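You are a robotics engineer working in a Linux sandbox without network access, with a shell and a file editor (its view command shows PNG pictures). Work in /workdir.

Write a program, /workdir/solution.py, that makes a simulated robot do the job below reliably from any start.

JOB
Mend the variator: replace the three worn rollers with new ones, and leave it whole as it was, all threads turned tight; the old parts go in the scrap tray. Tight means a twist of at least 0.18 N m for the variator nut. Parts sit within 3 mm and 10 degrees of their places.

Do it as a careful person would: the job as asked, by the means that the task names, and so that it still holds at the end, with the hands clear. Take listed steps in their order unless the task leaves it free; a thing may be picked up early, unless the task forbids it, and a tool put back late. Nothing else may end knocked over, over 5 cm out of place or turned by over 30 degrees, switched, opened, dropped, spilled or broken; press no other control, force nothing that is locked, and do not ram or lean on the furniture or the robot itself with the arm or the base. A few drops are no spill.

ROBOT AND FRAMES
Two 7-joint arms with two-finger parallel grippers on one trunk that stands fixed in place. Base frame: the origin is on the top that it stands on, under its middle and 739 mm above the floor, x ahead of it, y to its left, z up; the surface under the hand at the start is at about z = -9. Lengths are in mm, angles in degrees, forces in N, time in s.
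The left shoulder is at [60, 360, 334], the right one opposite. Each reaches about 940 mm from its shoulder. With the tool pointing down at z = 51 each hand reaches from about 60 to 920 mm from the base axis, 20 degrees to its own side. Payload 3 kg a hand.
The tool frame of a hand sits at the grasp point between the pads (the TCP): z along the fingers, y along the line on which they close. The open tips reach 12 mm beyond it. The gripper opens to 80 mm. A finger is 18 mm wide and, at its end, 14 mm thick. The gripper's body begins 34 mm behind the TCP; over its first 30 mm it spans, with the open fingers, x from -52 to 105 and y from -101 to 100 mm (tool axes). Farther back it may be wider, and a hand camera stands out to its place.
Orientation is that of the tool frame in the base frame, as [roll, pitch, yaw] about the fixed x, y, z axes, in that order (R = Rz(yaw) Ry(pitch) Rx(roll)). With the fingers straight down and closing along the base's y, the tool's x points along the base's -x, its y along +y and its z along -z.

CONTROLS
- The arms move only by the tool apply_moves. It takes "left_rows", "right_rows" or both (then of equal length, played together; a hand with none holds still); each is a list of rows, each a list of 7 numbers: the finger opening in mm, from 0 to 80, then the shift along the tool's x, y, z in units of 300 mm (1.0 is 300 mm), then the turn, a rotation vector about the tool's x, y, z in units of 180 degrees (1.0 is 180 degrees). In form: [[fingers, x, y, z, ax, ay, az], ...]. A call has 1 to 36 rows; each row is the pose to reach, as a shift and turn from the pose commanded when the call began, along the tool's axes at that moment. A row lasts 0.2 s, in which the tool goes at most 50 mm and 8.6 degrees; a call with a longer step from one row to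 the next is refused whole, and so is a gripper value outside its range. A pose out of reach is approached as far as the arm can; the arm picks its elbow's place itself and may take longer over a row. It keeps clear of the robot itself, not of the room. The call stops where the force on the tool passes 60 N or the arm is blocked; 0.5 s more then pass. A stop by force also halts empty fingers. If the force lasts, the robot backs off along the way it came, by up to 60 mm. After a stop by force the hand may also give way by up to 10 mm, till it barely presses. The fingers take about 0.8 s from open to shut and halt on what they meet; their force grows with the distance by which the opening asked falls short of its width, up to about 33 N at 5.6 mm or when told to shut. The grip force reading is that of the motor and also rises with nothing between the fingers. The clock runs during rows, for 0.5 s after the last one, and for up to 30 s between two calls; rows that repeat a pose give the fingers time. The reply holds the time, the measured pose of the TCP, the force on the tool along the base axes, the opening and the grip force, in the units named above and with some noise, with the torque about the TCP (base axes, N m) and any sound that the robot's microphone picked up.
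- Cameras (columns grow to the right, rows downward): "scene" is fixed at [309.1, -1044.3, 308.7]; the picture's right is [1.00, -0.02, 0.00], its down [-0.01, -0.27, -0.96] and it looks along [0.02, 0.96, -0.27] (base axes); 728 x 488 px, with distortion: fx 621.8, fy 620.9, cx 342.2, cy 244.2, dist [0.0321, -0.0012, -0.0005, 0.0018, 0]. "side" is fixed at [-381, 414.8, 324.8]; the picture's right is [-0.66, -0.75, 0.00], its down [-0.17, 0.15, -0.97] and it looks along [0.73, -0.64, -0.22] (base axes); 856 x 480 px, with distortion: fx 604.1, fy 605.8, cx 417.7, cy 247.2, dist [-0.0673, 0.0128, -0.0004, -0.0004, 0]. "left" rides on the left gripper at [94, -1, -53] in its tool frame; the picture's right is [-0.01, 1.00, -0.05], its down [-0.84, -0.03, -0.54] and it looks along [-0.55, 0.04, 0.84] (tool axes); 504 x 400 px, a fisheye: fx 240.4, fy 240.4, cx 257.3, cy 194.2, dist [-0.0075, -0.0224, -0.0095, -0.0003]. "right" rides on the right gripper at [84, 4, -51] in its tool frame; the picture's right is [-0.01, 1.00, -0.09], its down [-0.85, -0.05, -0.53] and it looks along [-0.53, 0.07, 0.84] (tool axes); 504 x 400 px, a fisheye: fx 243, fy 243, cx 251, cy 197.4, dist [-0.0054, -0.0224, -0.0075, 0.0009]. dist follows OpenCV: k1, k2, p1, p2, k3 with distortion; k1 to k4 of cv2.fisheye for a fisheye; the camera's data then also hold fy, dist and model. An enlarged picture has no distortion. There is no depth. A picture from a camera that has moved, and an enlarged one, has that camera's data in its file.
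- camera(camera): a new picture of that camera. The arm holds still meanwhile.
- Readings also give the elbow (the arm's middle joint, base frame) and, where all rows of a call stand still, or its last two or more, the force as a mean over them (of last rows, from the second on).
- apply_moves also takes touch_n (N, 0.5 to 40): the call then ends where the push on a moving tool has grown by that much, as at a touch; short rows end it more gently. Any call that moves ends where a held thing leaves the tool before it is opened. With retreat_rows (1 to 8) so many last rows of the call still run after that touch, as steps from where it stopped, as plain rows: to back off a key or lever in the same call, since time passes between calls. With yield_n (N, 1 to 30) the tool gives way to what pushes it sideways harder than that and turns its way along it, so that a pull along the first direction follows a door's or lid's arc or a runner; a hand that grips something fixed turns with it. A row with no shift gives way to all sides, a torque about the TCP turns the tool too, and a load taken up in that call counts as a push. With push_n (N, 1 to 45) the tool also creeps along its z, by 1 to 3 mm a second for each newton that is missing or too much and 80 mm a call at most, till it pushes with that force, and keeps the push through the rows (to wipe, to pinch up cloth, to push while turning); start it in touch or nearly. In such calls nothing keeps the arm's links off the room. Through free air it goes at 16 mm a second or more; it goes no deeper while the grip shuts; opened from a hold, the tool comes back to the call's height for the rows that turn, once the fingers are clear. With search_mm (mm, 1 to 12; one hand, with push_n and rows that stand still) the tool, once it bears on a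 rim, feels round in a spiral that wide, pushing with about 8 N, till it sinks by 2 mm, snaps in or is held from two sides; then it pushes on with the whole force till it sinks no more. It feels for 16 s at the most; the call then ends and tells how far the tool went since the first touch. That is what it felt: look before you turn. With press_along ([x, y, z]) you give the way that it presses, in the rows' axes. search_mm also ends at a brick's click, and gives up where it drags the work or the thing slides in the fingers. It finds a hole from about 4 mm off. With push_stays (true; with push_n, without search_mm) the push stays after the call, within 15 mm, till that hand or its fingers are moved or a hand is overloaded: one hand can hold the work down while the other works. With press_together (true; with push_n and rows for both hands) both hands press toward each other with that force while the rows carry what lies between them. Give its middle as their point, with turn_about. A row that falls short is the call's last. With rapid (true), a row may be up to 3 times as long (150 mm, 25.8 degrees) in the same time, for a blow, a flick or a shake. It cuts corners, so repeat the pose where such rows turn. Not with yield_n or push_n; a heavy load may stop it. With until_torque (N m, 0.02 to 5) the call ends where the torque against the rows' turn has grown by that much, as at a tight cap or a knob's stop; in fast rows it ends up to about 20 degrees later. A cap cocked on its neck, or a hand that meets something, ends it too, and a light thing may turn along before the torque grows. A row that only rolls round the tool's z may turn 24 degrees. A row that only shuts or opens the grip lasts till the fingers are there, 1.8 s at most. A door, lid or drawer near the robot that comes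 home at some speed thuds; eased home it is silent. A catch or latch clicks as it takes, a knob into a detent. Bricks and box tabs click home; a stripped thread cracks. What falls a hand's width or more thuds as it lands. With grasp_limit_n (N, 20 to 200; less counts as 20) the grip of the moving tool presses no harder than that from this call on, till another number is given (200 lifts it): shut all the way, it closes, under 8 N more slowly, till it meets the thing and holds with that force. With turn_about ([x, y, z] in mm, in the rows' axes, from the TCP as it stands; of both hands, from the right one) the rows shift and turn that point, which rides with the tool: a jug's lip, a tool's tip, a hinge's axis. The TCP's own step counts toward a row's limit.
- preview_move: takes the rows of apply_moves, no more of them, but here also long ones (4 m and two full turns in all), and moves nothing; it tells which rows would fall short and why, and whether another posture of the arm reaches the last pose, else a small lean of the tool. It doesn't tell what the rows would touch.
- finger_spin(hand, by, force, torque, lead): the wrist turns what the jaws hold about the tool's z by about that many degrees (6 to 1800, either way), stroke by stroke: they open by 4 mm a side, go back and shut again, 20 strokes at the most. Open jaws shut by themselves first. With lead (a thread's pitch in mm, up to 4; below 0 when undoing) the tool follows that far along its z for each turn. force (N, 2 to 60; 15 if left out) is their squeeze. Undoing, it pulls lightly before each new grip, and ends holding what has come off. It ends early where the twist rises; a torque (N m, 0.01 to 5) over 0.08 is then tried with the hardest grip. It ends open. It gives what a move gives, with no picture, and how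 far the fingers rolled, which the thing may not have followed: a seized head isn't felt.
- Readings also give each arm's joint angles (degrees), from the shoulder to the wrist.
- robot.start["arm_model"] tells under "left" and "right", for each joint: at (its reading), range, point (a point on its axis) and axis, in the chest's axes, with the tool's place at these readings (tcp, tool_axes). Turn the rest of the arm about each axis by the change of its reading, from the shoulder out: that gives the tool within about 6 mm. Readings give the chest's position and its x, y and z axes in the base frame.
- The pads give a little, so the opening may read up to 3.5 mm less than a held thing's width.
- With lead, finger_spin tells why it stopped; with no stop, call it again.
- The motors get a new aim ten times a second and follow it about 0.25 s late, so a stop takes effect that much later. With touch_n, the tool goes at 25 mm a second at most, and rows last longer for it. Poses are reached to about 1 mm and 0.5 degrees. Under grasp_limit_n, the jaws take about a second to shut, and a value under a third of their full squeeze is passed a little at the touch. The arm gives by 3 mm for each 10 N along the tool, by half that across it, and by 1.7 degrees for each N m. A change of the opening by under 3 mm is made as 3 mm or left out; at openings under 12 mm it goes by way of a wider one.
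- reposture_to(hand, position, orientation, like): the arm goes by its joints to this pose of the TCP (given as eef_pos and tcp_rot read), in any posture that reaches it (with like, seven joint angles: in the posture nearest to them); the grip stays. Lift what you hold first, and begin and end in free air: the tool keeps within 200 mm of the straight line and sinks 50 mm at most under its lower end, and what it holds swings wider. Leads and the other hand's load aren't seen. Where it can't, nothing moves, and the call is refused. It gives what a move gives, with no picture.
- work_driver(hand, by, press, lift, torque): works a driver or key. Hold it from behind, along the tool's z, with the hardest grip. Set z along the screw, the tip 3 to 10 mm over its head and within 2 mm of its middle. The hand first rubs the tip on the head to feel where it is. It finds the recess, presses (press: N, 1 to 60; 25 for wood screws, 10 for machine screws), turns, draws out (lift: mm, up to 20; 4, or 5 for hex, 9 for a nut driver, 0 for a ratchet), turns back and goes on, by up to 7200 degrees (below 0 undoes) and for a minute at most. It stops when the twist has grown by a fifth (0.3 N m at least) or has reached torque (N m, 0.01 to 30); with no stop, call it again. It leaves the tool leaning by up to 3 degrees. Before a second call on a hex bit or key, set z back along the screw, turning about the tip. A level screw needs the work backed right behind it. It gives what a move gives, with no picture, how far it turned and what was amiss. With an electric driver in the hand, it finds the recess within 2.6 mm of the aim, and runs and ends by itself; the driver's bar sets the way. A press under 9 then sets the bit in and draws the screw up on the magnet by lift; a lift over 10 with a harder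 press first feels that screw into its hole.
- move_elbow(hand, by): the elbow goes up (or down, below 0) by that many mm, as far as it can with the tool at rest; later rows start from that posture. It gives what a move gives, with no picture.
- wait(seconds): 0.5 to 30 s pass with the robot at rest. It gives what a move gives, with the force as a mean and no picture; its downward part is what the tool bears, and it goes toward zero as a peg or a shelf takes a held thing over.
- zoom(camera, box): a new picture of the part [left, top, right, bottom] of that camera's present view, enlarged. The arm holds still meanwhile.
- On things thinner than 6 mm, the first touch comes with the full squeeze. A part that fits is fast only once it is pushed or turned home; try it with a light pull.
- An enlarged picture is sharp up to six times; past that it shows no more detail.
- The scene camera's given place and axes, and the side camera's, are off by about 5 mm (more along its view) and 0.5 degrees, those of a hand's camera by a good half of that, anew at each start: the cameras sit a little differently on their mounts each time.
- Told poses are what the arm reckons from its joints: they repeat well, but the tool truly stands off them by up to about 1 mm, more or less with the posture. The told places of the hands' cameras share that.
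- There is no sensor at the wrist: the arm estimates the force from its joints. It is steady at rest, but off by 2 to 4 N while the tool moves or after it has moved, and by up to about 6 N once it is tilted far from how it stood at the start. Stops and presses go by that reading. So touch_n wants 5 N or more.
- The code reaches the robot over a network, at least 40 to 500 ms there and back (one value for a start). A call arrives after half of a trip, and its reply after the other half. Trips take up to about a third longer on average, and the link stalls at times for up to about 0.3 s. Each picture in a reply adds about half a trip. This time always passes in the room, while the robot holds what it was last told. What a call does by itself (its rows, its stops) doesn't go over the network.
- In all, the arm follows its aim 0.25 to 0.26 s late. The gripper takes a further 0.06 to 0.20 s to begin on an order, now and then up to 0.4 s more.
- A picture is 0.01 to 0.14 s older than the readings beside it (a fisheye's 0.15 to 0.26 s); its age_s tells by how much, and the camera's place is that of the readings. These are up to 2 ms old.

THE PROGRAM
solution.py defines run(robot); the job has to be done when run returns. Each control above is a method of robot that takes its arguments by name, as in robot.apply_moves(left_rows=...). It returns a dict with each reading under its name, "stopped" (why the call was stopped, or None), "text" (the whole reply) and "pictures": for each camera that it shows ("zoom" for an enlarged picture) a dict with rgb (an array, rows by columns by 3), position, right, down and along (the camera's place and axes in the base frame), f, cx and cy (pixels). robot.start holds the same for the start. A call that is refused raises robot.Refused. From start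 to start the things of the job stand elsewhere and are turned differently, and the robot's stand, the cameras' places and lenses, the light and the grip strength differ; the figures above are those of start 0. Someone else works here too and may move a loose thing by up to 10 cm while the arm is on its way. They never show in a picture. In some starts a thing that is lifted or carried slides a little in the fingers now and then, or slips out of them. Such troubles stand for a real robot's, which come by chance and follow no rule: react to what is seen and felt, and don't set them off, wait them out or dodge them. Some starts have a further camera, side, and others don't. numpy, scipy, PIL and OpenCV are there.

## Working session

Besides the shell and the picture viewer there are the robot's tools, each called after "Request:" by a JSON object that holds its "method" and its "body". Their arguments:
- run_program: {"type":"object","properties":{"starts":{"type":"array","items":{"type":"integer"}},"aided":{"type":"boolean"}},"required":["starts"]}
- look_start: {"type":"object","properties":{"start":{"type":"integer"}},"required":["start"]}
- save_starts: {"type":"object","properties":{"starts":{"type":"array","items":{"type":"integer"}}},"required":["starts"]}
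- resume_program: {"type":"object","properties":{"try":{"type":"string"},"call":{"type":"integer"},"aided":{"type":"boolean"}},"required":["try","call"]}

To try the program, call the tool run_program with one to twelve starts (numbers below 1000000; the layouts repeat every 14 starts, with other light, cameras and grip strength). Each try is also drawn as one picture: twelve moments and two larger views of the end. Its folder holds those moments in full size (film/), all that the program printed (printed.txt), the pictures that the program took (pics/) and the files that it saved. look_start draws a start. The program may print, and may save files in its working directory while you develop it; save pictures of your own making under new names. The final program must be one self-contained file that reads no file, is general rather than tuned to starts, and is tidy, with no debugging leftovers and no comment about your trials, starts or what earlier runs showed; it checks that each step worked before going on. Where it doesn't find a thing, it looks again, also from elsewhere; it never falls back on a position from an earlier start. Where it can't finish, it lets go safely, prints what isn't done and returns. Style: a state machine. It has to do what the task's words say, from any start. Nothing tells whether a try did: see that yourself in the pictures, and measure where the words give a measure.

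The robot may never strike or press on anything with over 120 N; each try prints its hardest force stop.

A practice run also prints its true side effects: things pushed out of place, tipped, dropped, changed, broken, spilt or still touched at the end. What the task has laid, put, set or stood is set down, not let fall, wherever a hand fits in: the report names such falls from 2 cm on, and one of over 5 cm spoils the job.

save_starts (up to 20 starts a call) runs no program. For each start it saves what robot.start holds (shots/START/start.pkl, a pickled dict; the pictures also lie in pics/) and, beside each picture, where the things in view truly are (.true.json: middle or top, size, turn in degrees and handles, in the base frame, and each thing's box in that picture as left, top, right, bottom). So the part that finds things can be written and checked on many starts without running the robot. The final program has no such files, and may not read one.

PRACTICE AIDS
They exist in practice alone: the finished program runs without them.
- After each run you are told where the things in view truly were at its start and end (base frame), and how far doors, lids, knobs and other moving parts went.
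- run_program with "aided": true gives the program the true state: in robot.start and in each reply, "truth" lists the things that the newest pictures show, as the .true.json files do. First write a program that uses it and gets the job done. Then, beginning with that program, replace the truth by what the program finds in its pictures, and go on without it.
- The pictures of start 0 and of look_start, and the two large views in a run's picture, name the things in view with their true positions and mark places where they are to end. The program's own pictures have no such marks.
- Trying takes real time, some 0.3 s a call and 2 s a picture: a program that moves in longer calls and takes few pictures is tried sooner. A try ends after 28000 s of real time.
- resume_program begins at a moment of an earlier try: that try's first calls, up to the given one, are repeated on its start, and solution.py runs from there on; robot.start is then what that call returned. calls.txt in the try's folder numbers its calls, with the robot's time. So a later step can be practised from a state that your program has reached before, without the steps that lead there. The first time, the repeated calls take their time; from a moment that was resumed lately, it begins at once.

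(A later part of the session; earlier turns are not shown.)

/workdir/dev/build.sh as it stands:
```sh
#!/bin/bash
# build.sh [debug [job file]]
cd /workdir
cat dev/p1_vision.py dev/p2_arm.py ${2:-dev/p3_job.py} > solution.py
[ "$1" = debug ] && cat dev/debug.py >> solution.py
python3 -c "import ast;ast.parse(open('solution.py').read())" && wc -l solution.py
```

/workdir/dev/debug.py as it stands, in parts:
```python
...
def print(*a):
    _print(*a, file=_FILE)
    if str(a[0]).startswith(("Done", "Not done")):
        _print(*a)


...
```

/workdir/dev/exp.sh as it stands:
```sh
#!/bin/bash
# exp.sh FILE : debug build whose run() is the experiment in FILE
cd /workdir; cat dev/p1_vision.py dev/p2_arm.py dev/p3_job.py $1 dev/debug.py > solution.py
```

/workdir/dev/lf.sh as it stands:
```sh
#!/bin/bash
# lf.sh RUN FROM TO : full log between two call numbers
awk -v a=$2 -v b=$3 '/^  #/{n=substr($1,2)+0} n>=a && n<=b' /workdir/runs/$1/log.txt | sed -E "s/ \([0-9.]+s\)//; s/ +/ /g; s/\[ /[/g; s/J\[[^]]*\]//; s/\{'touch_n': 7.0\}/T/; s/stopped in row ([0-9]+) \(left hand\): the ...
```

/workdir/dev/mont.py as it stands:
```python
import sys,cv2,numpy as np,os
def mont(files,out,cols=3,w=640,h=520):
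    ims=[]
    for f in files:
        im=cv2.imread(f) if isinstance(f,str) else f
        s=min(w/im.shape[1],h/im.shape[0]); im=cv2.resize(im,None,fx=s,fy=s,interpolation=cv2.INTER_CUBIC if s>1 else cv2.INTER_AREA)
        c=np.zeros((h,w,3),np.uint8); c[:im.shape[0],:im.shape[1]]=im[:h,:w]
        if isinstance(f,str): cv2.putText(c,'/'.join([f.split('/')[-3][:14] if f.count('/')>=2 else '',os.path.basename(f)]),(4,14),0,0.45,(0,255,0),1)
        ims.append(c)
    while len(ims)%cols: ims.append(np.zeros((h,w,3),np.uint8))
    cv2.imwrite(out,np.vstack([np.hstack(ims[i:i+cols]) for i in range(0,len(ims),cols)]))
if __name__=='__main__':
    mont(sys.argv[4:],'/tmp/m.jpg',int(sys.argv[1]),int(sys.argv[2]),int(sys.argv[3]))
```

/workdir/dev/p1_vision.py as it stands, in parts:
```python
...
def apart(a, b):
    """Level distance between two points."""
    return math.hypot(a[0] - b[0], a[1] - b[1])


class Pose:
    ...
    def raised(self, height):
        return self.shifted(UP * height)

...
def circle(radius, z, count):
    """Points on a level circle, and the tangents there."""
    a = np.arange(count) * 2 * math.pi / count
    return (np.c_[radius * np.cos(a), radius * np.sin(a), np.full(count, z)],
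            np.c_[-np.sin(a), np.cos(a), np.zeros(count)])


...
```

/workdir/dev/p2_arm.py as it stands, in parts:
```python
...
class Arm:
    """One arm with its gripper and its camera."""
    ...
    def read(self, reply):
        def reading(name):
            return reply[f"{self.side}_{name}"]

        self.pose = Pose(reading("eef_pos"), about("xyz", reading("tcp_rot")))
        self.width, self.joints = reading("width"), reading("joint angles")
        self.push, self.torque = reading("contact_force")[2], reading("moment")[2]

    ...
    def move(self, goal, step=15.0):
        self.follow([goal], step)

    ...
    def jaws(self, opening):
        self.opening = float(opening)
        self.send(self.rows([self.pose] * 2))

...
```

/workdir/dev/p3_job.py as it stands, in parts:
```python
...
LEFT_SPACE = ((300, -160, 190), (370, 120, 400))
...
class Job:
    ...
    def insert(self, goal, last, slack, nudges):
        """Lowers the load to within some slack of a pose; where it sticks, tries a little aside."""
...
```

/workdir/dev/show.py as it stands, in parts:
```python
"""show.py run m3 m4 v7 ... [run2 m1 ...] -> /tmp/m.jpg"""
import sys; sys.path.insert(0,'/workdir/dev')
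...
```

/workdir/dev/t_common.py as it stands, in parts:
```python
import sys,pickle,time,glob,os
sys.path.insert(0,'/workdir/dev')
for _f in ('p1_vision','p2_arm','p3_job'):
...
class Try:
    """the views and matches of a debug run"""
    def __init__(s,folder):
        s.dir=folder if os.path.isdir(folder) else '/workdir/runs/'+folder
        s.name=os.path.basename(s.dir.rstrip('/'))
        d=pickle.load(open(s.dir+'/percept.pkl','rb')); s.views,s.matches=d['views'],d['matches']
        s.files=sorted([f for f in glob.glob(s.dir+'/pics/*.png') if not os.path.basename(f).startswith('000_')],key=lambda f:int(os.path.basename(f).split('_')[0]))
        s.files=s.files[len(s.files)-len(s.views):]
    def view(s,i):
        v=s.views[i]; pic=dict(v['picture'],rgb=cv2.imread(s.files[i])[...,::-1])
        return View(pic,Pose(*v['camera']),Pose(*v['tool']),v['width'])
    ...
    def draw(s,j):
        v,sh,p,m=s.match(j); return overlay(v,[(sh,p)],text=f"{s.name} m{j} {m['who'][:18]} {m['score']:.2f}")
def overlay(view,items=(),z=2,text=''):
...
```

```bash
cd /workdir && dev/lf.sh 026_start108 299 332 130; echo; dev/lf.sh 026_start103 246 257 130; echo;  dev/lf.sh 026_start106 262 272 130
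```

```text
 #299 v47 m60 variator<visit_shaft 0.74 at [355.8 -173.5 -1.8] off [0.1 0.5 0.1] yaw -92.9 tilt 0.1
 stuff [139.3 132.2 103.6] 0.01 0.04
 #299 v47 m61 inspect<run 0.70 at [354.2 -204.2 32. ] off [-0.1 -0.6 0. ] yaw -90.1 tilt 0.0
 stuff [168.8 162.4 133.7] -0.0 -0.01
 #299 v47 m62 inspect<run 0.73 at [381.7 -190.4 32. ] off [0.6 -0.6 0. ] yaw -33.5 tilt 0.0
 stuff [177.1 169.4 138.4] 0.01 -0.0
 #299 v47 m63 inspect<run 0.71 at [383.1 -159.4 32. ] off [0.4 0.3 0. ] yaw 25.8 tilt 0.0
 stuff [138.5 132.1 104.5] 0.01 0.03
 #299 v47 m64 inspect<run 0.79 at [356.9 -143. 32. ] off [-0.4 0.3 0. ] yaw 88.8 tilt 0.0
 stuff [144.9 140.1 114.2] -0.01 0.0
 #299 v47 m65 inspect<run 0.63 at [329.9 -156.8 32. ] off [-0.5 0.3 0. ] yaw 146.0 tilt 0.0
 stuff [127.1 119.7 93.5] 0.02 0.04
 #299 v47 m66 inspect<run 0.26 at [331.8 -190. 32. ] off [2.8 -2.8 -0. ] yaw -151.5 tilt 0.0
 #301 a11 [356.3 -173.3 131.9] y-122.6 l0.0 w18.1 F[-0.4 -0.1 0.1] Mz-0.11  
 #302 v48 m67 variator<visit_shaft 0.72 at [355.4 -173.2 -2.2] off [-0.4 0.3 -0.4] yaw -92.9 tilt 0.1
 stuff [99.7 78. 47.9] 0.2 0.26
HUNT
 #303 a2 [356.4 -173.3 132. ] y-122.6 l0.0 w79.5 F[-0.4 -0.2 0. ] Mz-0.12  
 #305 a20 [368. -88.6 374.7] y-0.1 l33.2 w79.5 F[-0.3 -0.4 1.3] Mz-0.38  
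 #307 v50 m68 lying<hunt 0.40 at [240.8 4.7 6.6] off [4.8 0.4 -0. ] yaw -67.4 tilt 0.0
 #307 v50 m69 lying<hunt 0.79 at [239.5 3.8 6.6] off [3.5 -0.5 0. ] yaw -1.2 tilt 0.0
 stuff [190.1 153.6 109.7] 0.17 0.13
 #308 v51 m70 lying<hunt 0.33 at [267.6 120.9 6.6] off [-5.5 -8.3 -0. ] yaw -72.6 tilt 0.0
 #308 v51 m71 lying<hunt 0.37 at [268.5 126.7 6.6] off [-4.6 -2.6 0. ] yaw -4.8 tilt 0.0
 #309 v52 m72 lying<hunt 0.58 at [298.7 -108.6 -1.9] off [0.1 2.9 0. ] yaw -3.0 tilt 0.0
 stuff [121.8 129.1 148.9] -0.09 -0.34
 #309 v52 m73 lying<hunt 0.27 at [297.2 -107.7 -1.9] off [-1.3 3.9 -0. ] yaw 0.1 tilt 0.0
 #310 v53 m74 lying<hunt 0.33 at [425.6 130.6 -1.9] off [-0.3 5.9 0. ] yaw -91.4 tilt 0.0
 #310 v53 m75 lying<hunt 0.24 at [424.8 133. -1.9] off [-1.1 8.3 -0. ] yaw -4.0 tilt 0.0
 #311 v54 m76 lying<hunt 0.32 at [426.9 149.9 -1.9] off [1. 2.1 0. ] yaw -68.1 tilt 0.0
 #311 v54 m77 lying<hunt 0.26 at [426.6 140.3 -1.9] off [0.7 -7.5 0. ] yaw 0.0 tilt 0.0
 #312 v55 m78 lying<hunt 0.30 at [486.1 57.1 -1.9] off [-2.4 4.3 -0. ] yaw 27.0 tilt 0.0
 #312 v55 m79 lying<hunt 0.22 at [493.8 43.8 -1.9] off [5.4 -9.1 0. ] yaw -0.0 tilt 0.0
 #313 v56 m80 lying<hunt 0.16 at [324. 330.7 -1.9] off [-4.7 6.9 -0. ] yaw 19.3 tilt 0.0
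 #313 v56 m81 lying<hunt 0.08 at [325.5 324.5 -1.9] off [-3.2 0.7 -0. ] yaw -0.0 tilt 0.0
 #314 v57 m82 lying<hunt 0.32 at [417.7 351.7 -1.9] off [8. -2.3 -0. ] yaw -38.6 tilt 0.0
 #314 v57 m83 lying<hunt 0.24 at [412. 345.9 -1.9] off [2.3 -8. -0. ] yaw 0.0 tilt 0.0
 #315 v58 m84 lying<hunt 0.37 at [587. -103. -1.9] off [-1. -7.7 -0. ] yaw -11.1 tilt 0.0
 #315 v58 m85 lying<hunt 0.33 at [590.9 -97.9 -1.9] off [2.9 -2.6 0. ] yaw -6.2 tilt 0.0
 #316 v59 m86 lying<hunt 0.58 at [636.8 -33.4 -1.9] off [-2.1 -0.6 0. ] yaw 16.7 tilt 0.0
 stuff [49.5 46.8 44. ] 0.01 -0.14
 #316 v59 m87 lying<hunt 0.46 at [631. -34.2 -1.9] off [-8. -1.4 -0. ] yaw -4.0 tilt 0.0
 #317 v60 m88 lying<hunt 0.39 at [-201.3 18.6 -1.9] off [11.9 0.5 -0. ] yaw -3.6 tilt 0.0
 #317 v60 m89 lying<hunt 0.40 at [-214.2 22.4 -1.9] off [-0.9 4.3 0. ] yaw -4.5 tilt 0.0
 #318 v61 m90 lying<hunt 0.46 at [695.8 37. -1.9] off [12.8 -1.9 0. ] yaw -1.6 tilt 0.0
 #318 v61 m91 lying<hunt 0.24 at [692.8 38.9 -1.9] off [9.9 -0.1 0. ] yaw 0.0 tilt 0.0
 #319 v62 m92 lying<hunt 0.39 at [670.5 -143.4 -1.9] off [8.4 -8.7 0. ] yaw -18.1 tilt 0.0
 #319 v62 m93 lying<hunt 0.33 at [671.3 -133.7 -1.9] off [9.2 1.1 0. ] yaw -0.0 tilt 0.0
 #320 v63 m94 lying<hunt 0.48 at [315.3 -427.3 -1.9] off [0.5 3.9 0. ] yaw -50.1 tilt 0.0
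 #320 v63 m95 lying<hunt 0.42 at [311.1 -422.4 -1.9] off [-3.7 8.8 -0. ] yaw 4.1 tilt 0.0
 #321 v64 m96 lying<hunt 0.26 at [-103.8 -407.3 -1.9] off [-1.7 -6.3 -0. ] yaw 35.7 tilt 0.0
 #321 v64 m97 lying<hunt 0.24 at [-101.4 -404.4 -1.9] off [0.7 -3.3 0. ] yaw -0.0 tilt 0.0
 #322 v65 m98 lying<hunt 0.53 at [-225.2 -470.4 -1.9] off [-5. -6.8 -0. ] yaw 35.1 tilt 0.0
 #322 v65 m99 lying<hunt 0.34 at [-227.3 -469.9 -1.9] off [-7.1 -6.3 -0. ] yaw 0.3 tilt 0.0
 #324 a10 [382.6 86.8 333.4] y-30.1 l32.7 w79.5 F[-1. -0.3 1.5] Mz-0.43  
 #326 v67 m100 lying<hunt 0.40 at [240.3 6. 6.6] off [4.3 -0.5 -0. ] yaw 55.0 tilt 0.0
 #326 v67 m101 lying<hunt 0.83 at [239.2 7.4 6.6] off [3.2 0.9 0. ] yaw 1.6 tilt 0.0
 stuff [203.5 168.5 121.5] 0.15 0.12
 #327 v68 m102 lying<hunt 0.25 at [272.5 137.9 6.6] off [1.7 8.7 0. ] yaw -25.9 tilt 0.0
 #327 v68 m103 lying<hunt 0.35 at [271.8 123.6 6.6] off [1.1 -5.7 0. ] yaw -7.9 tilt 0.0
 #328 v69 m104 lying<hunt 0.36 at [423.4 141.2 -1.9] off [-0.2 4.9 0. ] yaw -89.2 tilt 0.0
 #328 v69 m105 lying<hunt 0.25 at [425.9 127.3 -1.9] off [2.3 -8.9 0. ] yaw 0.0 tilt 0.0
 #329 v70 m106 lying<hunt 0.45 at [507.2 118.5 -1.9] off [7.2 10.1 0. ] yaw 7.1 tilt 0.0
 #329 v70 m107 lying<hunt 0.24 at [506.4 116.2 -1.9] off [6.4 7.8 0. ] yaw -0.0 tilt 0.0
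 #330 v71 m108 lying<hunt 0.36 at [491.4 186.9 -1.9] off [-1.7 -0.2 0. ] yaw 38.6 tilt 0.0
 #330 v71 m109 lying<hunt 0.33 at [496.4 188.3 -1.9] off [3.4 1.1 0. ] yaw -0.0 tilt 0.0
 #331 v72 m110 lying<hunt 0.26 at [289.5 -216.8 -1.9] off [-2.1 10.6 -0. ] yaw 87.4 tilt 0.0
 #331 v72 m111 lying<hunt 0.32 at [290.9 -227.5 -1.9] off [-0.7 -0.2 0. ] yaw -7.5 tilt 0.0
 #332 v73 m112 lying<hunt 0.56 at [371.3 -239.9 -1.9] off [-8.3 1.4 0. ] yaw -88.7 tilt 0.0
 stuff [68.4 67.5 59.7] -0.02 -0.08
FETCH
FETCH: the fingers find no way to the new roller
RECOVER

 #246 v38 m42 lying<fetch 0.78 at [213.2 142.3 6. ] off [1.3 -0.1 0. ] yaw 6.8 tilt 0.0
 stuff [203.7 180.4 145.8] -0.0 -0.01
 #247 a2 [211.7 143.1 81.3] y5.2 l27.8 w20.0 F[0.9 2. -0.1] Mz0.02  
 #248 a3 [211.2 141.6 54.2] y6.9 l27.9 w20.0 F[-0.9 1.1 0.8] Mz0.08  
 #249 a5 [211.6 141.7 46.8] y6.9 l27.9 w20.0 F[-2.3 2.3 0.1] Mz0.21  T 
 #250 a5 [211. 141.7 39.8] y6.4 l27.9 w20.0 F[0.6 1.3 0.1] Mz0.12  T 
 #251 a6 [210.6 142. 31.8] y7.0 l28.3 w20.0 F[-0.2 1.1 1.2] Mz0.04  T 
 #252 a2 [210.6 142. 31.8] y7.0 l28.3 w14.0 F[-0.3 1.1 1.4] Mz0.03  
 #253 a6 [210.2 142.5 62.1] y7.0 l28.3 w14.0 F[-0.5 0.4 -0.7] Mz-0.18  
SEAT_ROLLER
 #255 a18 [378. -177.2 132. ] y-16.5 l27.8 w14.0 F[-1.1 3.1 0.9] Mz0.16  
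 #256 v39 m43 variator<visit_seat 0.81 at [350.6 -168.6 -2.9] off [0.4 -0.4 0.1] yaw -76.5 tilt 0.1
 #257 v40 m44 load<seat_roller 0.33 at [379.1 -181. 107.1] off [-1.6 -3. 0.9] yaw -18.1 tilt 0.9
SEAT_ROLLER: the new roller has shifted in the fingers
RECOVER

 #262 a2 [183.2 176.6 82.9] y5.1 l37.9 w18.5 F[-1.4 1.9 2.8] Mz0.15  
 #263 a3 [180.5 177.6 55.2] y5.1 l38.3 w18.5 F[-0.8 0.8 2.8] Mz0.18  
 #264 a5 [181.4 177.8 47.8] y5.5 l38.0 w18.5 F[-1.8 1.5 2.9] Mz0.35  T 
 #265 a5 [181.9 178.1 40.6] y5.0 l38.1 w18.5 F[-1.8 0.4 4.6] Mz0.24  T 
 #266 a6 [181.4 177.7 33.2] y5.4 l37.8 w18.5 F[-1.7 -0.4 3.5] Mz0.27  T 
 #267 a2 [180.9 177.4 33.1] y5.4 l37.8 w12.9 F[-1.6 -0.4 3.9] Mz0.22  
 #268 a6 [180.4 177.3 63. ] y5.4 l37.8 w12.9 F[-1.4 3.1 0.7] Mz0.1  
SEAT_ROLLER
 #270 a18 [384.7 -180. 133.2] y-0.5 l28.0 w12.9 F[-1.2 1.6 3.3] Mz0.24  
 #271 v39 m43 variator<visit_seat 0.82 at [356.8 -180.5 -1.3] off [0.4 -0.4 -0.4] yaw -60.8 tilt 0.3
 #272 v40 m44 load<seat_roller 0.33 at [388.4 -177.3 109. ] off [-0.6 2.4 1.1] yaw -0.6 tilt 9.8
SEAT_ROLLER: the new roller has shifted in the fingers
RECOVER
```

```bash
cd /workdir && cat dev/show.py; cat > dev/show2.py <<'EOF'
"""show2.py RUN:m3 RUN:v7 ... (RUN may be left out after the first)"""
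import sys; sys.path.insert(0,'/workdir/dev')
from t_common import *
ims=[]
for a in sys.argv[1:]:
    if ':' in a: r,a=a.split(':'); T=Try(r if '_' in r else glob.glob('/workdir/runs/'+r.replace('/','_start'))[0])
    i=int(a[1:])
    ims.append(T.draw(i) if a[0]=='m' else overlay(T.view(i),text=f'{T.name} v{i}'))
n=len(ims); c=min(n,3 if n<=6 else 4); w=480 if c<=3 else 380
mont(ims,'/tmp/m.jpg',c,w,w)
EOF
python3 dev/show2.py 026/108:m66 v48 m59 026/103:m44 026/106:m44 026/107:m44; dev/lf.sh 026_start108 283 298 130
```

```text
"""show.py run m3 m4 v7 ... [run2 m1 ...] -> /tmp/m.jpg"""
import sys; sys.path.insert(0,'/workdir/dev')
from t_common import *
ims=[]
for a in sys.argv[1:]:
    if a[0]=='m': ims.append(T.draw(int(a[1:])))
    elif a[0]=='v': ims.append(overlay(T.view(int(a[1:])),text=f'{T.name} {a}'))
    else: T=Try(a)
n=len(ims); cols=min(n,3) if n<=6 else 4 if n<=12 else 6
w=520 if n<=6 else 420 if n<=12 else 300
mont(ims,'/tmp/m.jpg',cols,w,w)
 #283 a5 [111.8 121.7 23.9] y-154.5 l28.1 w17.8 F[-1.1 0.1 1.4] Mz-0.14  T 
 #284 a2 [111.8 121.8 23.9] y-154.5 l28.1 w12.9 F[-1.1 0.2 1.4] Mz-0.14  
 #285 a6 [112. 121.7 54. ] y-154.5 l28.1 w12.9 F[-0.1 0.7 -1.3] Mz-0.09  
SEAT_ROLLER
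 #287 a18 [331.1 -187.2 131.7] y-153.0 l27.8 w12.9 F[-1.5 0.9 -1.1] Mz-0.07  
 #288 v45 m58 variator<visit_seat 0.79 at [355.7 -174. -2.1] off [-0.5 -0.3 -0.2] yaw -92.6 tilt 0.2
 #289 v46 m59 load<seat_roller 0.55 at [328.4 -189.3 104. ] off [-0.6 -0.4 -2. ] yaw 27.2 tilt 0.3
 slid 0.6
 #290 a5 [331.3 -186.4 77.5] y-152.3 l28.0 w12.9 F[-2.1 1.2 -0.2] Mz-0.19  
 #291 a3 [330. -186.4 73.7] y-152.8 l28.3 w12.9 F[-0.6 1. 0.2] Mz-0.09  T 
 #292 a3 [330.3 -186.2 69.1] y-152.8 l27.8 w12.9 F[-1. 1.7 -0.6] Mz-0.21  T 
 #293 a3 [330.5 -186.2 65. ] y-152.2 l28.0 w12.9 F[-0.9 0.3 0.5] Mz-0.08  T 
 #294 a3 [330.5 -185.9 61.8] y-152.7 l28.0 w12.9 F[0.5 0.4 0.3] Mz-0.08  T 
 #295 a2 [331.4 -186.1 61.9] y-152.8 l28.0 w18.1 F[0.5 -0.4 0.3] Mz-0.11  
 #296 a7 [330.7 -185.9 146.1] y-152.7 l28.0 w18.1 F[-0.7 1.6 -1.2] Mz-0.15  
INSPECT
 #298 a9 [356. -174.6 134.2] y177.5 l-0.1 w18.1 F[-1.9 0.4 0.4] Mz-0.1  
```

View /tmp/m.jpg

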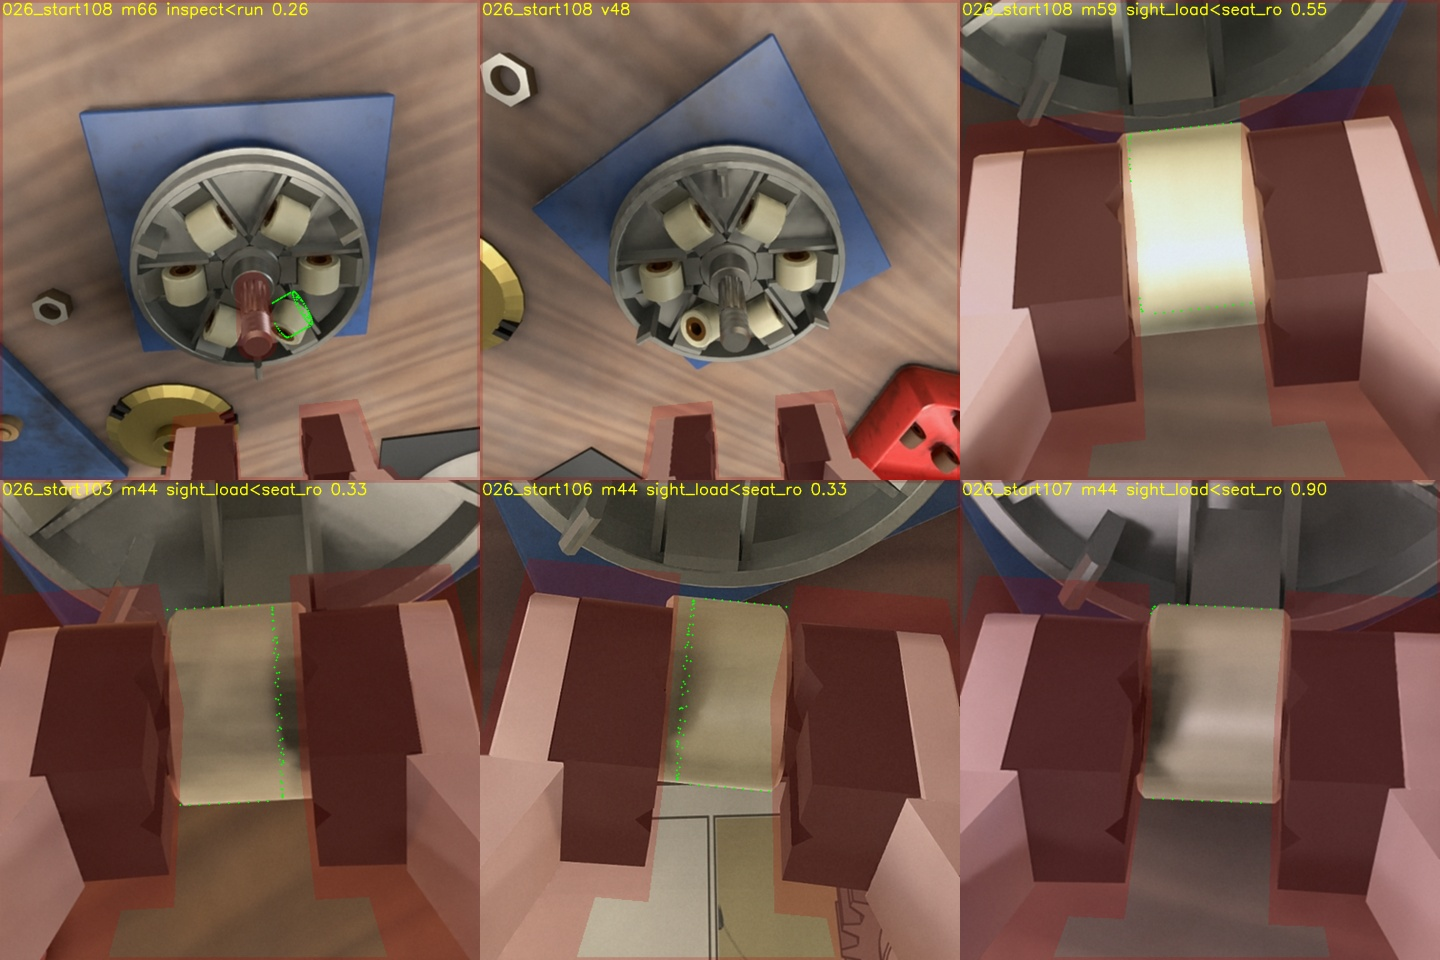

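```bash
cd /workdir && cat > dev/fric.py <<'EOF'
import sys,glob,re
import numpy as np
for d in sorted(sum([glob.glob(f'/workdir/runs/{r}*') for r in sys.argv[1:]],[])):
    txt=open(d+'/log.txt').read()
    def rows(state):
        if '\n'+state+'\n' not in txt: return np.zeros((0,5))
        part=re.split(r'\n[A-Z]',txt.split('\n'+state+'\n')[1])[0]
        return np.array([[float(m[1]),*map(float,m[2].split()),float(m[3])] for m in re.finditer(r' w(\S+) F\[(.*?)\] Mz(\S+)',part)])
    s=rows('SLIDE_NEAR'); u=rows('UNDO_NUT'); u=u[u[:,0]<24] if len(u) else u
    s=s[s[:,0]<40] if len(s) else s
    ys=re.findall(r'sight_variator\S* score \S+ at .* yaw (\S+)',txt.split('\nUNDO_NUT\n')[-1])[:2]
    print(d.split('/')[-1],'drag',np.hypot(s[:,1],s[:,2]).round().tolist(),'undo Fz',u[:4,3].tolist(),'Mz',u[:4,4].tolist(),ys)
EOF
python3 dev/fric.py 023 024 026; grep -A70 '^TIGHTEN$' runs/026_start110/log.txt | sed -n 140,200p | grep -o 'F\[.*\] Mz\S*' | sed 's/[][]/ /g; s/Mz//' | awk '{printf "%s/%s ", $4,$5}'
```

```text
023_start0 drag [2.0, 2.0, 2.0, 2.0, 1.0] undo Fz [-1.4, 6.4, 7.9, -1.6] Mz [0.02, -0.02, 0.14, 0.02] ['-47.1', '-46.7']
023_start11 drag [2.0, 4.0, 5.0] undo Fz [0.4, 8.6, 12.2, 0.5] Mz [0.14, 0.09, -0.02, 0.09] ['-86.2', '-86.1']
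023_start12 drag [] undo Fz [0.8, 10.7, 10.4, -0.5] Mz [0.21, 0.15, 0.22, 0.1] ['-116.8', '-116.7']
023_start2 drag [3.0, 4.0, 4.0] undo Fz [0.0, 8.5, 7.6, 1.2] Mz [-0.01, -0.1, 0.02, -0.04] ['-140.2', '-139.9']
023_start3 drag [1.0, 5.0] undo Fz [0.7, 7.0, 6.7, 0.2] Mz [0.04, -0.16, -0.12, -0.13] ['-119.9', '-119.9']
023_start4 drag [] undo Fz [1.6, 9.4, 10.0, 0.7] Mz [-0.03, -0.16, -0.09, -0.22] ['-60.1', '-60.0']
023_start5 drag [1.0, 20.0] undo Fz [0.3, 9.7, 9.4, 1.4] Mz [0.01, -0.09, -0.03, -0.02] ['-77.3', '-77.2']
023_start6 drag [1.0, 6.0] undo Fz [0.2, 9.6, 10.9, 2.4] Mz [0.09, 0.02, -0.12, -0.05] ['-123.6', '-123.6']
024_start0 drag [1.0, 3.0, 1.0] undo Fz [-0.7, 9.0, 9.4, -0.7] Mz [0.15, 0.07, -0.08, 0.07] ['-47.2', '-46.7']
024_start1 drag [] undo Fz [1.7, 8.5, 7.9, 0.9] Mz [0.01, -0.21, 0.06, -0.02] ['-26.3', '-26.2']
024_start10 drag [] undo Fz [0.1, 8.4, 6.2, 1.5] Mz [-0.08, -0.03, -0.06, -0.03] ['-92.3', '-92.4']
024_start13 drag [6.0, 15.0, 12.0, 7.0] undo Fz [0.6, 7.2, 6.9, -0.5] Mz [0.12, 0.09, -0.02, 0.01] ['-77.2', '-77.0']
024_start3 drag [2.0, 5.0, 2.0] undo Fz [2.4, 10.8, 9.5, 0.4] Mz [0.01, -0.17, -0.01, 0.12] ['-119.7', '-119.7']
024_start4 drag [] undo Fz [1.9, 8.3, 7.5, -1.9] Mz [-0.05, -0.09, -0.08, -0.06] ['-60.0', '-60.0']
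024_start7 drag [] undo Fz [] Mz [] []
024_start8 drag [3.0] undo Fz [] Mz [] ['-59.9', '-60.0']
024_start9 drag [3.0, 5.0, 4.0] undo Fz [2.7, 12.9, 13.3, 2.0] Mz [0.08, 0.05, 0.11, -0.02] ['-41.9', '-41.9']
026_start100 drag [3.0, 4.0, 5.0] undo Fz [2.2, 7.4, 8.4, 1.1] Mz [-0.06, -0.17, -0.15, -0.1] ['-140.4', '-140.4']
026_start101 drag [6.0, 4.0, 5.0] undo Fz [-1.4, 5.0, 7.8, -1.6] Mz [0.25, 0.17, 0.13, 0.1] ['-120.2', '-119.6']
026_start102 drag [] undo Fz [0.8, 7.7, 9.8, 0.1] Mz [0.12, 0.09, 0.01, 0.03] ['-60.2', '-60.0']
026_start103 drag [4.0, 5.0, 1.0] undo Fz [1.6, 9.9, 12.0, 0.9] Mz [-0.05, -0.16, -0.01, -0.17] ['-76.7', '-76.4']
026_start104 drag [1.0, 5.0, 4.0] undo Fz [0.2, 7.4, 9.9, -1.0] Mz [-0.01, -0.07, -0.09, -0.03] ['-123.4', '-123.4']
026_start105 drag [3.0, 3.0, 5.0] undo Fz [-0.6, 6.3, 7.2, -2.4] Mz [-0.02, -0.01, 0.04, 0.28] ['-73.7', '-73.1']
026_start106 drag [7.0, 4.0, 4.0] undo Fz [1.0, 7.7, 9.0, 0.5] Mz [0.08, 0.02, 0.1, 0.03] ['-60.9', '-60.4']
026_start107 drag [0.0, 5.0, 1.0] undo Fz [0.7, 10.3, 10.7, 0.3] Mz [-0.07, -0.07, 0.01, -0.17] ['-42.6', '-42.3']
026_start108 drag [] undo Fz [2.0, 8.2, 10.2, 1.1] Mz [-0.03, -0.09, -0.16, -0.02] ['-92.4', '-92.4']
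026_start109 drag [2.0, 8.0, 2.0] undo Fz [1.0, 11.6, 8.7, -0.5] Mz [0.08, 0.09, -0.05, -0.01] ['-89.1', '-89.0']
026_start110 drag [] undo Fz [-0.1, 7.8, 5.9, -0.1] Mz [0.04, -0.04, 0.09, -0.05] ['-117.1', '-115.5']
026_start99 drag [] undo Fz [0.6, 6.9, 8.7, 0.2] Mz [0.07, -0.01, -0.03, 0.18] ['-26.2', '-25.7']
0.1/-0.04 0.1/-0.03 0.7/0.03 0.8/0.02 0.4/0.0 1./0.01 2.4/0.17 10.7/-0.06 9.5/0.24 10.8/0.28 10.1/0.18 11.1/0.24 7.8/0.09 10.2/-0.02 8.6/0.14 8.5/0.12 10.1/0.21 12.2/0.3 8.2/0.2 8.5/0.16 10.7/0.27 10.3/0.14 8.9/0.05 9.4/0.28 5.3/0.11 10.1/0.03 8.1/0.22 8.7/0.21 10.6/0.22 11.3/0.12 11./0.24 11.3/0.08 9.1/0.12 8.8/0.28 10./0.16 10./0.15 9.1/0.15 11.2/0.03 10.3/0.09 5.2/0.11 11.6/0.1 9.2/0.19 11.5/0.22 7.6/0.02 7.7/0.25 10.2/0.29 7.3/0.06 9.3/0.23 9.7/0.15 11.5/0.23 7.6/0.22 10.4/0.22 9.8/0.16 2.8/0.03 1.1/-0.01 0.7/-0.04 
```

```bash
cd /workdir && cat > /tmp/pl.py <<'EOF'
import sys,glob,re,cv2
import numpy as np
ims=[]
for r in sys.argv[1:]:
    d=glob.glob('/workdir/runs/'+r.replace('/','_start'))[0]
    parts=open(d+'/log.txt').read().split('\nTIGHTEN\n')[1:4]
    rows=[]
    for part in parts:
        part=re.split(r'\n[A-Z]',part)[0]
        rows+=[[float(m[1]),*map(float,m[2].split()),float(m[3])] for m in re.finditer(r' w(\S+) F\[(.*?)\] Mz(\S+)',part)]
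    a=np.array(rows); im=np.full((190,1400,3),255,np.uint8)
    Y=lambda v:int(150-v*180)
    for v in (0,0.18,0.4,0.6): cv2.line(im,(0,Y(v)),(1400,Y(v)),(200,200,200)); cv2.putText(im,str(v),(1360,Y(v)),0,0.4,(0,0,0))
    for i,x in enumerate(a):
        cv2.circle(im,(7*i+5,Y(x[4])),3,(0,0,255) if x[0]<24 else (0,160,0),-1); cv2.circle(im,(7*i+5,Y(x[3]/100)),1,(255,0,0),-1)
        if x[0]<24: cv2.circle(im,(7*i+5,Y((x[0]-a[:,0].min())/5-0.15)),1,(0,0,0),-1)
    cv2.putText(im,r,(5,15),0,0.6,(0,0,0)); im[-1]=0; ims.append(im)
cv2.imwrite('/tmp/m.jpg',np.vstack(ims))
EOF
cp /tmp/pl.py dev/plot_tight.py; python3 dev/plot_tight.py 026/101 026/105 026/107 026/109 026/110
```

```text
(no output)
```

View /tmp/m.jpg

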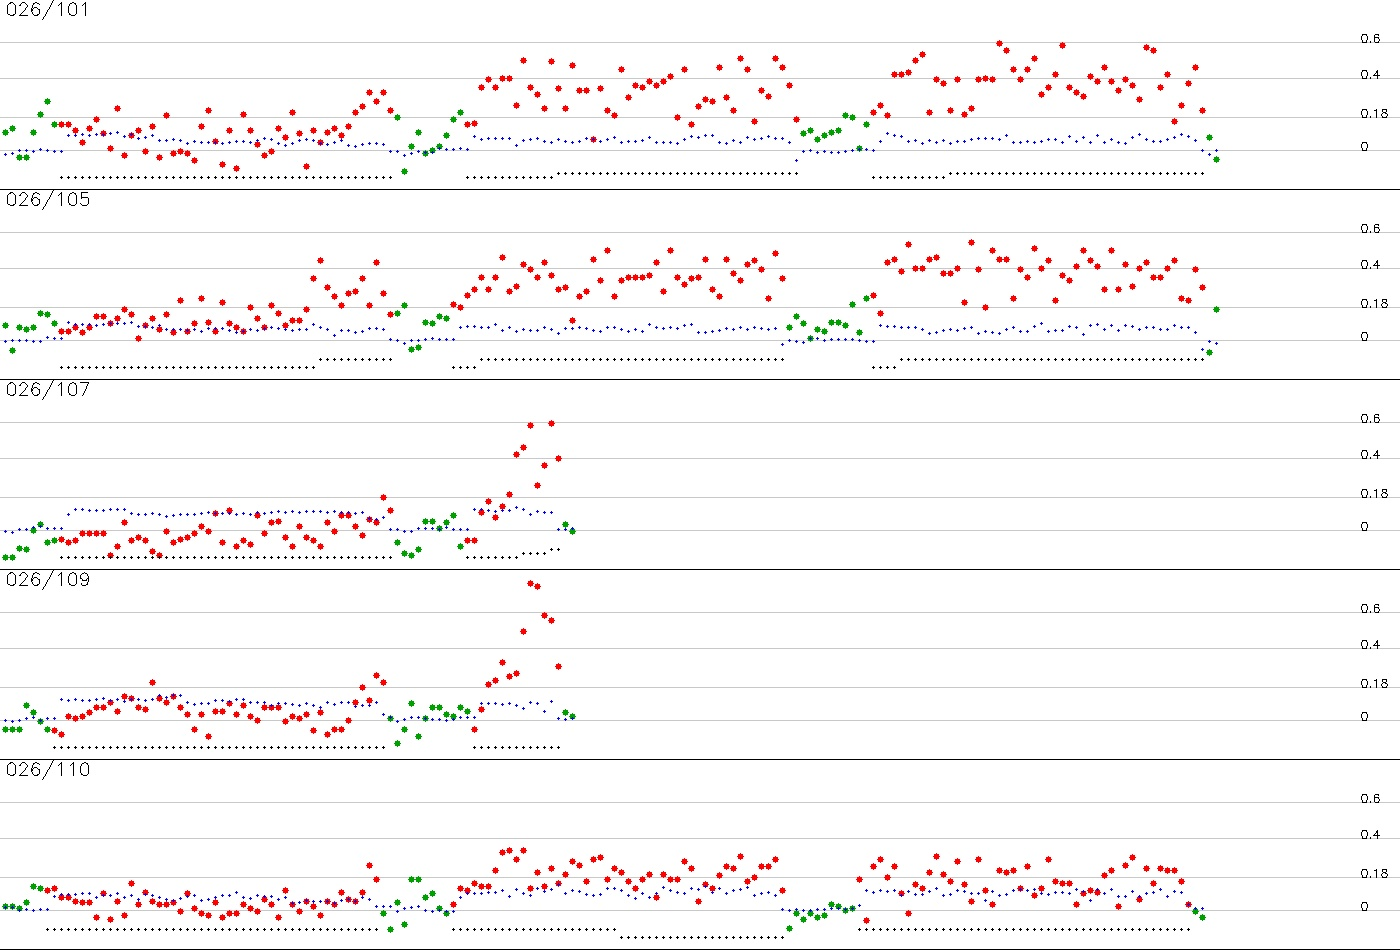

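```bash
cd /workdir && cat dev/slides.py; cat dev/resume.py; python3 - <<'EOF'
import pickle
d=pickle.load(open('/workdir/runs/026_start108/percept.pkl','rb'))
for t in d['views'][48]['truth']:
    if 'roller' in t['name'] and abs(t['centre'][0]-328)<3 or 'nut' in t['name']: print(t)
print(sorted(d['jobs'])[-14:])
EOF
for r in 023_start2 023_start3 026_start107; do n=$(grep -B3 'was dropped' runs/$r/log.txt | grep -o '^  #[0-9]*' | head -1 | tr -d ' #'); dev/lf.sh $r $((n-5)) $n 200 | sed 's/F\[.*Mz\S*//'; grep -E "^  #($((n-5))|$((n-4))|$((n-3))|$((n-1))) " runs/$r/log.txt | grep -o ' t[0-9.]* ' | tr -d '\n'; echo; done
```

```text
"""slides.py RUN.. : true in-hand places, compact"""
import sys; sys.path.insert(0,'/workdir/dev')
from t_common import *
for r in sys.argv[1:]:
  for d in sorted(glob.glob(f'/workdir/runs/{r}*')):
    T=Try(d); out=[]; last=None
    for i,v in enumerate(T.views):
        tool=Pose(*v['tool'])
        for t in v['truth']:
            if 'centre' in t and np.linalg.norm(t['centre']-tool.p)<30 and v['width']>5 and 'pulley' not in t['name']:
                p=tool.inverse().place(t['centre']); n=t['name'].split()[0 if 'roller' in t['name'] else 1][:4]
                if last and last[0]==n and v['call']-last[2]<3: continue
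                last=(n,p,v['call']); out.append(f"#{v['call']} {n} {p[0]:.1f},{p[2]:.1f}"+(f" t{t['tilt']}" if t['tilt']%90>1 and t['tilt']%90<89 else ''))
    print(T.name,' | '.join(out))
"""resume.py RUN CALL [code] : debug build that starts from the job state saved at or before CALL"""
import sys,pickle,base64,subprocess,zlib
jobs=pickle.load(open(f'/workdir/runs/{sys.argv[1]}/percept.pkl','rb'))['jobs']
n=max(k for k in jobs if k<=int(sys.argv[2]))
subprocess.run(['/workdir/dev/build.sh','debug'])
open('/workdir/solution.py','a').write(f"\n_RESUME = ({n}, {base64.b64encode(zlib.compress(zlib.decompress(jobs[n]),9))!r}, {' '.join(sys.argv[3:])!r})\n")
print('resume at call',n)
{'name': 'cream roller', 'centre': [328.0, -189.0, 43.0], 'size': [19.0, 19.0, 14.0], 'yaw': -135.0, 'tilt': 37, 'foot_top_z': [30.0, 56.0]}
{'name': 'cream roller', 'centre': [328.0, -157.0, 41.0], 'size': [19.0, 19.0, 14.0], 'yaw': 147.0, 'tilt': 90, 'foot_top_z': [31.0, 50.0]}
{'name': 'variator nut', 'centre': [326.0, -57.0, 2.0], 'size': [18.0, 20.0, 9.0], 'yaw': -100.0, 'tilt': 0, 'foot_top_z': [-2.0, 7.0]}
[233, 244, 247, 258, 269, 272, 285, 296, 302, 332, 334, 336, 338, 340]
 #171 a11 [228.1 -121.7 52.1] y-69.7 l0.3 w24.4   
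 #172 a3 [227.9 -121.2 35.7] y-70.1 l-0.1 w24.4   
 #173 a19 [228.1 -121.5 18.2] y-70.1 l-0.1 w24.4   T STOP15
LAY_DOWN: the place for the plate is not flat
RECOVER
 #174 a2 [228.1 -121.6 18.2] y-70.1 l-0.1 w24.4   
 #175 a20 [228.6 -121.8 50. ] y-70.0 l-0.1 w0.0   stopped in row 6 (left hand): the held thing left the tool; the commanded p 
RECOVER: the left arm was held up
RECOVER
 #176 a2 [228.4 -121.6 49.9] y-70.1 l-0.1 w0.0   
The plate was dropped.
 t304.6  t305.9  t309.8  t312.5 
 #524 a6 [340.8 60.5 18.7] y-70.4 l-0.2 w34.3   T 
 #525 a2 [340.8 60.4 18.8] y-69.9 l-0.2 w25.2   
 #526 a6 [340. 60.3 48.7] y-70.0 l-0.2 w25.2   
PUT_ON
 #528 a13 [338.2 -153.5 131.2] y-89.2 l0.4 w0.0   stopped in row 12 (left hand): the held thing left the tool; the commanded 
PUT_ON: the left arm was held up
RECOVER
 #529 a2 [338.2 -153.2 131.1] y-89.2 l0.4 w0.0   
The washer was dropped.
 t885.0  t886.4  t888.4  t891.7 
 #304 a5 [239.8 266.7 28.6] y9.3 l38.3 w18.3   T 
 #305 a2 [239.7 266.7 28.6] y9.3 l38.2 w13.7   
 #306 a6 [239.7 266.8 58.8] y9.3 l38.2 w13.7   
SEAT_ROLLER
 #308 a19 [248.5 -43.5 130.7] y-84.5 l29.4 w0.0   stopped in row 15 (left hand): the held thing left the tool; the commanded ['heard: thud']
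SEAT_ROLLER: the left arm was held up
RECOVER
 #309 a2 [248.6 -43.6 130.7] y-84.5 l29.4 w0.0   
The new roller was dropped.
 t518.9  t520.4  t522.4  t526.1 
```

```bash
cd /workdir && cat > dev/x_flip.py <<'EOF'


def run(robot):
    arm = Arm(robot, "left", LEFT_SPACE) if "arm_model" in robot.start else None
    arm.opening = 0
    def tell(tag):
        r = robot.zoom(camera="left", box=[170, 170, 340, 340])
        print(tag, [(t["centre"], t["yaw"], t["tilt"]) for t in r["truth"] if t["name"] == "cream roller" and apart(t["centre"], (328, -189)) < 12])
    tell("held")
    arm.jaws(17.9); tell("open")
    arm.move(arm.pose.raised(85)); tell("up")
EOF
dev/exp.sh dev/x_flip.py; sed -n 292,297p runs/026_start108/calls.txt | cut -c1-150
```

```text
292 516.7 s apply_moves
293 518.1 s apply_moves
294 519.5 s apply_moves
295 520.7 s apply_moves
296 522.9 s apply_moves
297 523.2 s preview_move
```

Request:
{"method": "resume_program", "body": {"try": "026_start108", "call": 294, "aided": true}}

```text
start 108: the program crashed; ended at 520 s after 0 calls; force stops 0; side effects: va roller0 is still touched; picture: runs/027_start108/film.png
truly, at the start (base frame, mm): variator pulley middle [354.0, -174.0, 42.0], turned -92.0 degrees; cream roller middle [148.0, 78.0, 16.0], turned -168.0 degrees; cream roller middle [113.0, 121.0, 16.0], turned -155.0 degrees; cream roller middle [161.0, 33.0, 16.0], turned -164.0 degrees; ramp plate middle [354.0, -174.0, 55.0], turned -92.0 degrees; starter gear middle [354.0, -174.0, 67.0], turned -92.0 degrees; thick washer middle [354.0, -174.0, 74.0], turned -92.0 degrees; variator nut middle [354.0, -174.0, 84.0], turned -149.0 degrees; scrap tray top [390.0, -431.0, 2.0], turned -55.0 degrees; variator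 leaflet middle [624.0, -130.0, 135.0], turned -75.0 degrees; scrap tray middle [390.0, -431.0, 17.0], turned -55.0 degrees; black rag middle [467.0, 139.0, 15.0], its own corners [[513.0, 190.0, 10.0], [470.0, 171.0, -2.0], [500.0, 152.0, 22.0], [515.0, 140.0, -2.0]], 23% lying open; red towel middle [640.0, -493.0, 18.0], its own corners [[653.0, -491.0, -1.0], [526.0, -461.0, 1.0], [621.0, -567.0, 2.0], [711.0, -490.0, -1.0]], 20% lying open; blue roller board middle [232.0, 73.0, 7.0], turned -74.0 degrees
truly, at the end (base frame, mm): variator pulley middle [355.0, -174.0, 42.0], turned -92.0 degrees; cream roller middle [354.0, -205.0, 41.0], turned -93.0 degrees; cream roller middle [356.0, -144.0, 41.0], turned -92.0 degrees; cream roller middle [382.0, -160.0, 41.0], turned 28.0 degrees; cream roller middle [331.0, -186.0, 53.0], turned -153.0 degrees; cream roller middle [329.0, -158.0, 41.0], turned 148.0 degrees; cream roller middle [381.0, -191.0, 41.0], turned 148.0 degrees; ramp plate middle [201.0, -100.0, 6.0], turned -106.0 degrees; starter gear middle [293.0, 53.0, 11.0], turned -97.0 degrees; thick washer middle [294.0, 6.0, 9.0], turned -100.0 degrees; variator nut middle [326.0, -57.0, 2.0], turned -100.0 degrees; worn roller middle [411.0, -419.0, 12.0], turned 113.0 degrees; worn roller middle [369.0, -401.0, 12.0], turned 113.0 degrees; worn roller middle [379.0, -454.0, 12.0], turned 113.0 degrees; scrap tray top [390.0, -431.0, 2.0], turned -55.0 degrees; scrap tray middle [390.0, -431.0, 17.0], turned -55.0 degrees
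Traceback (most recent call last):
  File "solution.py", line 1782, in run
    _run(_Spy(robot))
    ~~~~^^^^^^^^^^^^^
  File "solution.py", line 1667, in run
    arm = Arm(robot, "left", LEFT_SPACE) if "arm_model" in robot.start else None
          ~~~^^^^^^^^^^^^^^^^^^^^^^^^^^^
  File "solution.py", line 603, in __init__
    self.lens = robot.start["pictures"][side]
                ~~~~~~~~~~~~~~~~~~~~~~~^^^^^^
KeyError: 'left'
```

```bash
cd /workdir && d=$(ls -d runs/* | tail -1); cut -c1-200 $d/log.txt; tail -5 $d/printed.txt; ls $d/pics | tail -4; python3 dev/mont.py 3 480 480 $(ls $d/pics/*zoom.png | tail -3)
```

```text
          ~~~^^^^^^^^^^^^^^^^^^^^^^^^^^^
  File "solution.py", line 603, in __init__
    self.lens = robot.start["pictures"][side]
                ~~~~~~~~~~~~~~~~~~~~~~~^^^^^^
KeyError: 'left'ls: cannot access 'runs/027_start108/pics': No such file or directory
ls: cannot access 'runs/027_start108/pics/*zoom.png': No such file or directory
Traceback (most recent call last):
  File "/workdir/dev/mont.py", line 13, in <module>
    mont(sys.argv[4:],'/tmp/m.jpg',int(sys.argv[1]),int(sys.argv[2]),int(sys.argv[3]))
    ~~~~^^^^^^^^^^^^^^^^^^^^^^^^^^^^^^^^^^^^^^^^^^^^^^^^^^^^^^^^^^^^^^^^^^^^^^^^^^^^^^
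  File "/workdir/dev/mont.py", line 11, in mont
    cv2.imwrite(out,np.vstack([np.hstack(ims[i:i+cols]) for i in range(0,len(ims),cols)]))
                    ~~~~~~~~~^^^^^^^^^^^^^^^^^^^^^^^^^^^^^^^^^^^^^^^^^^^^^^^^^^^^^^^^^^^^
ValueError: need at least one array to concatenate
```

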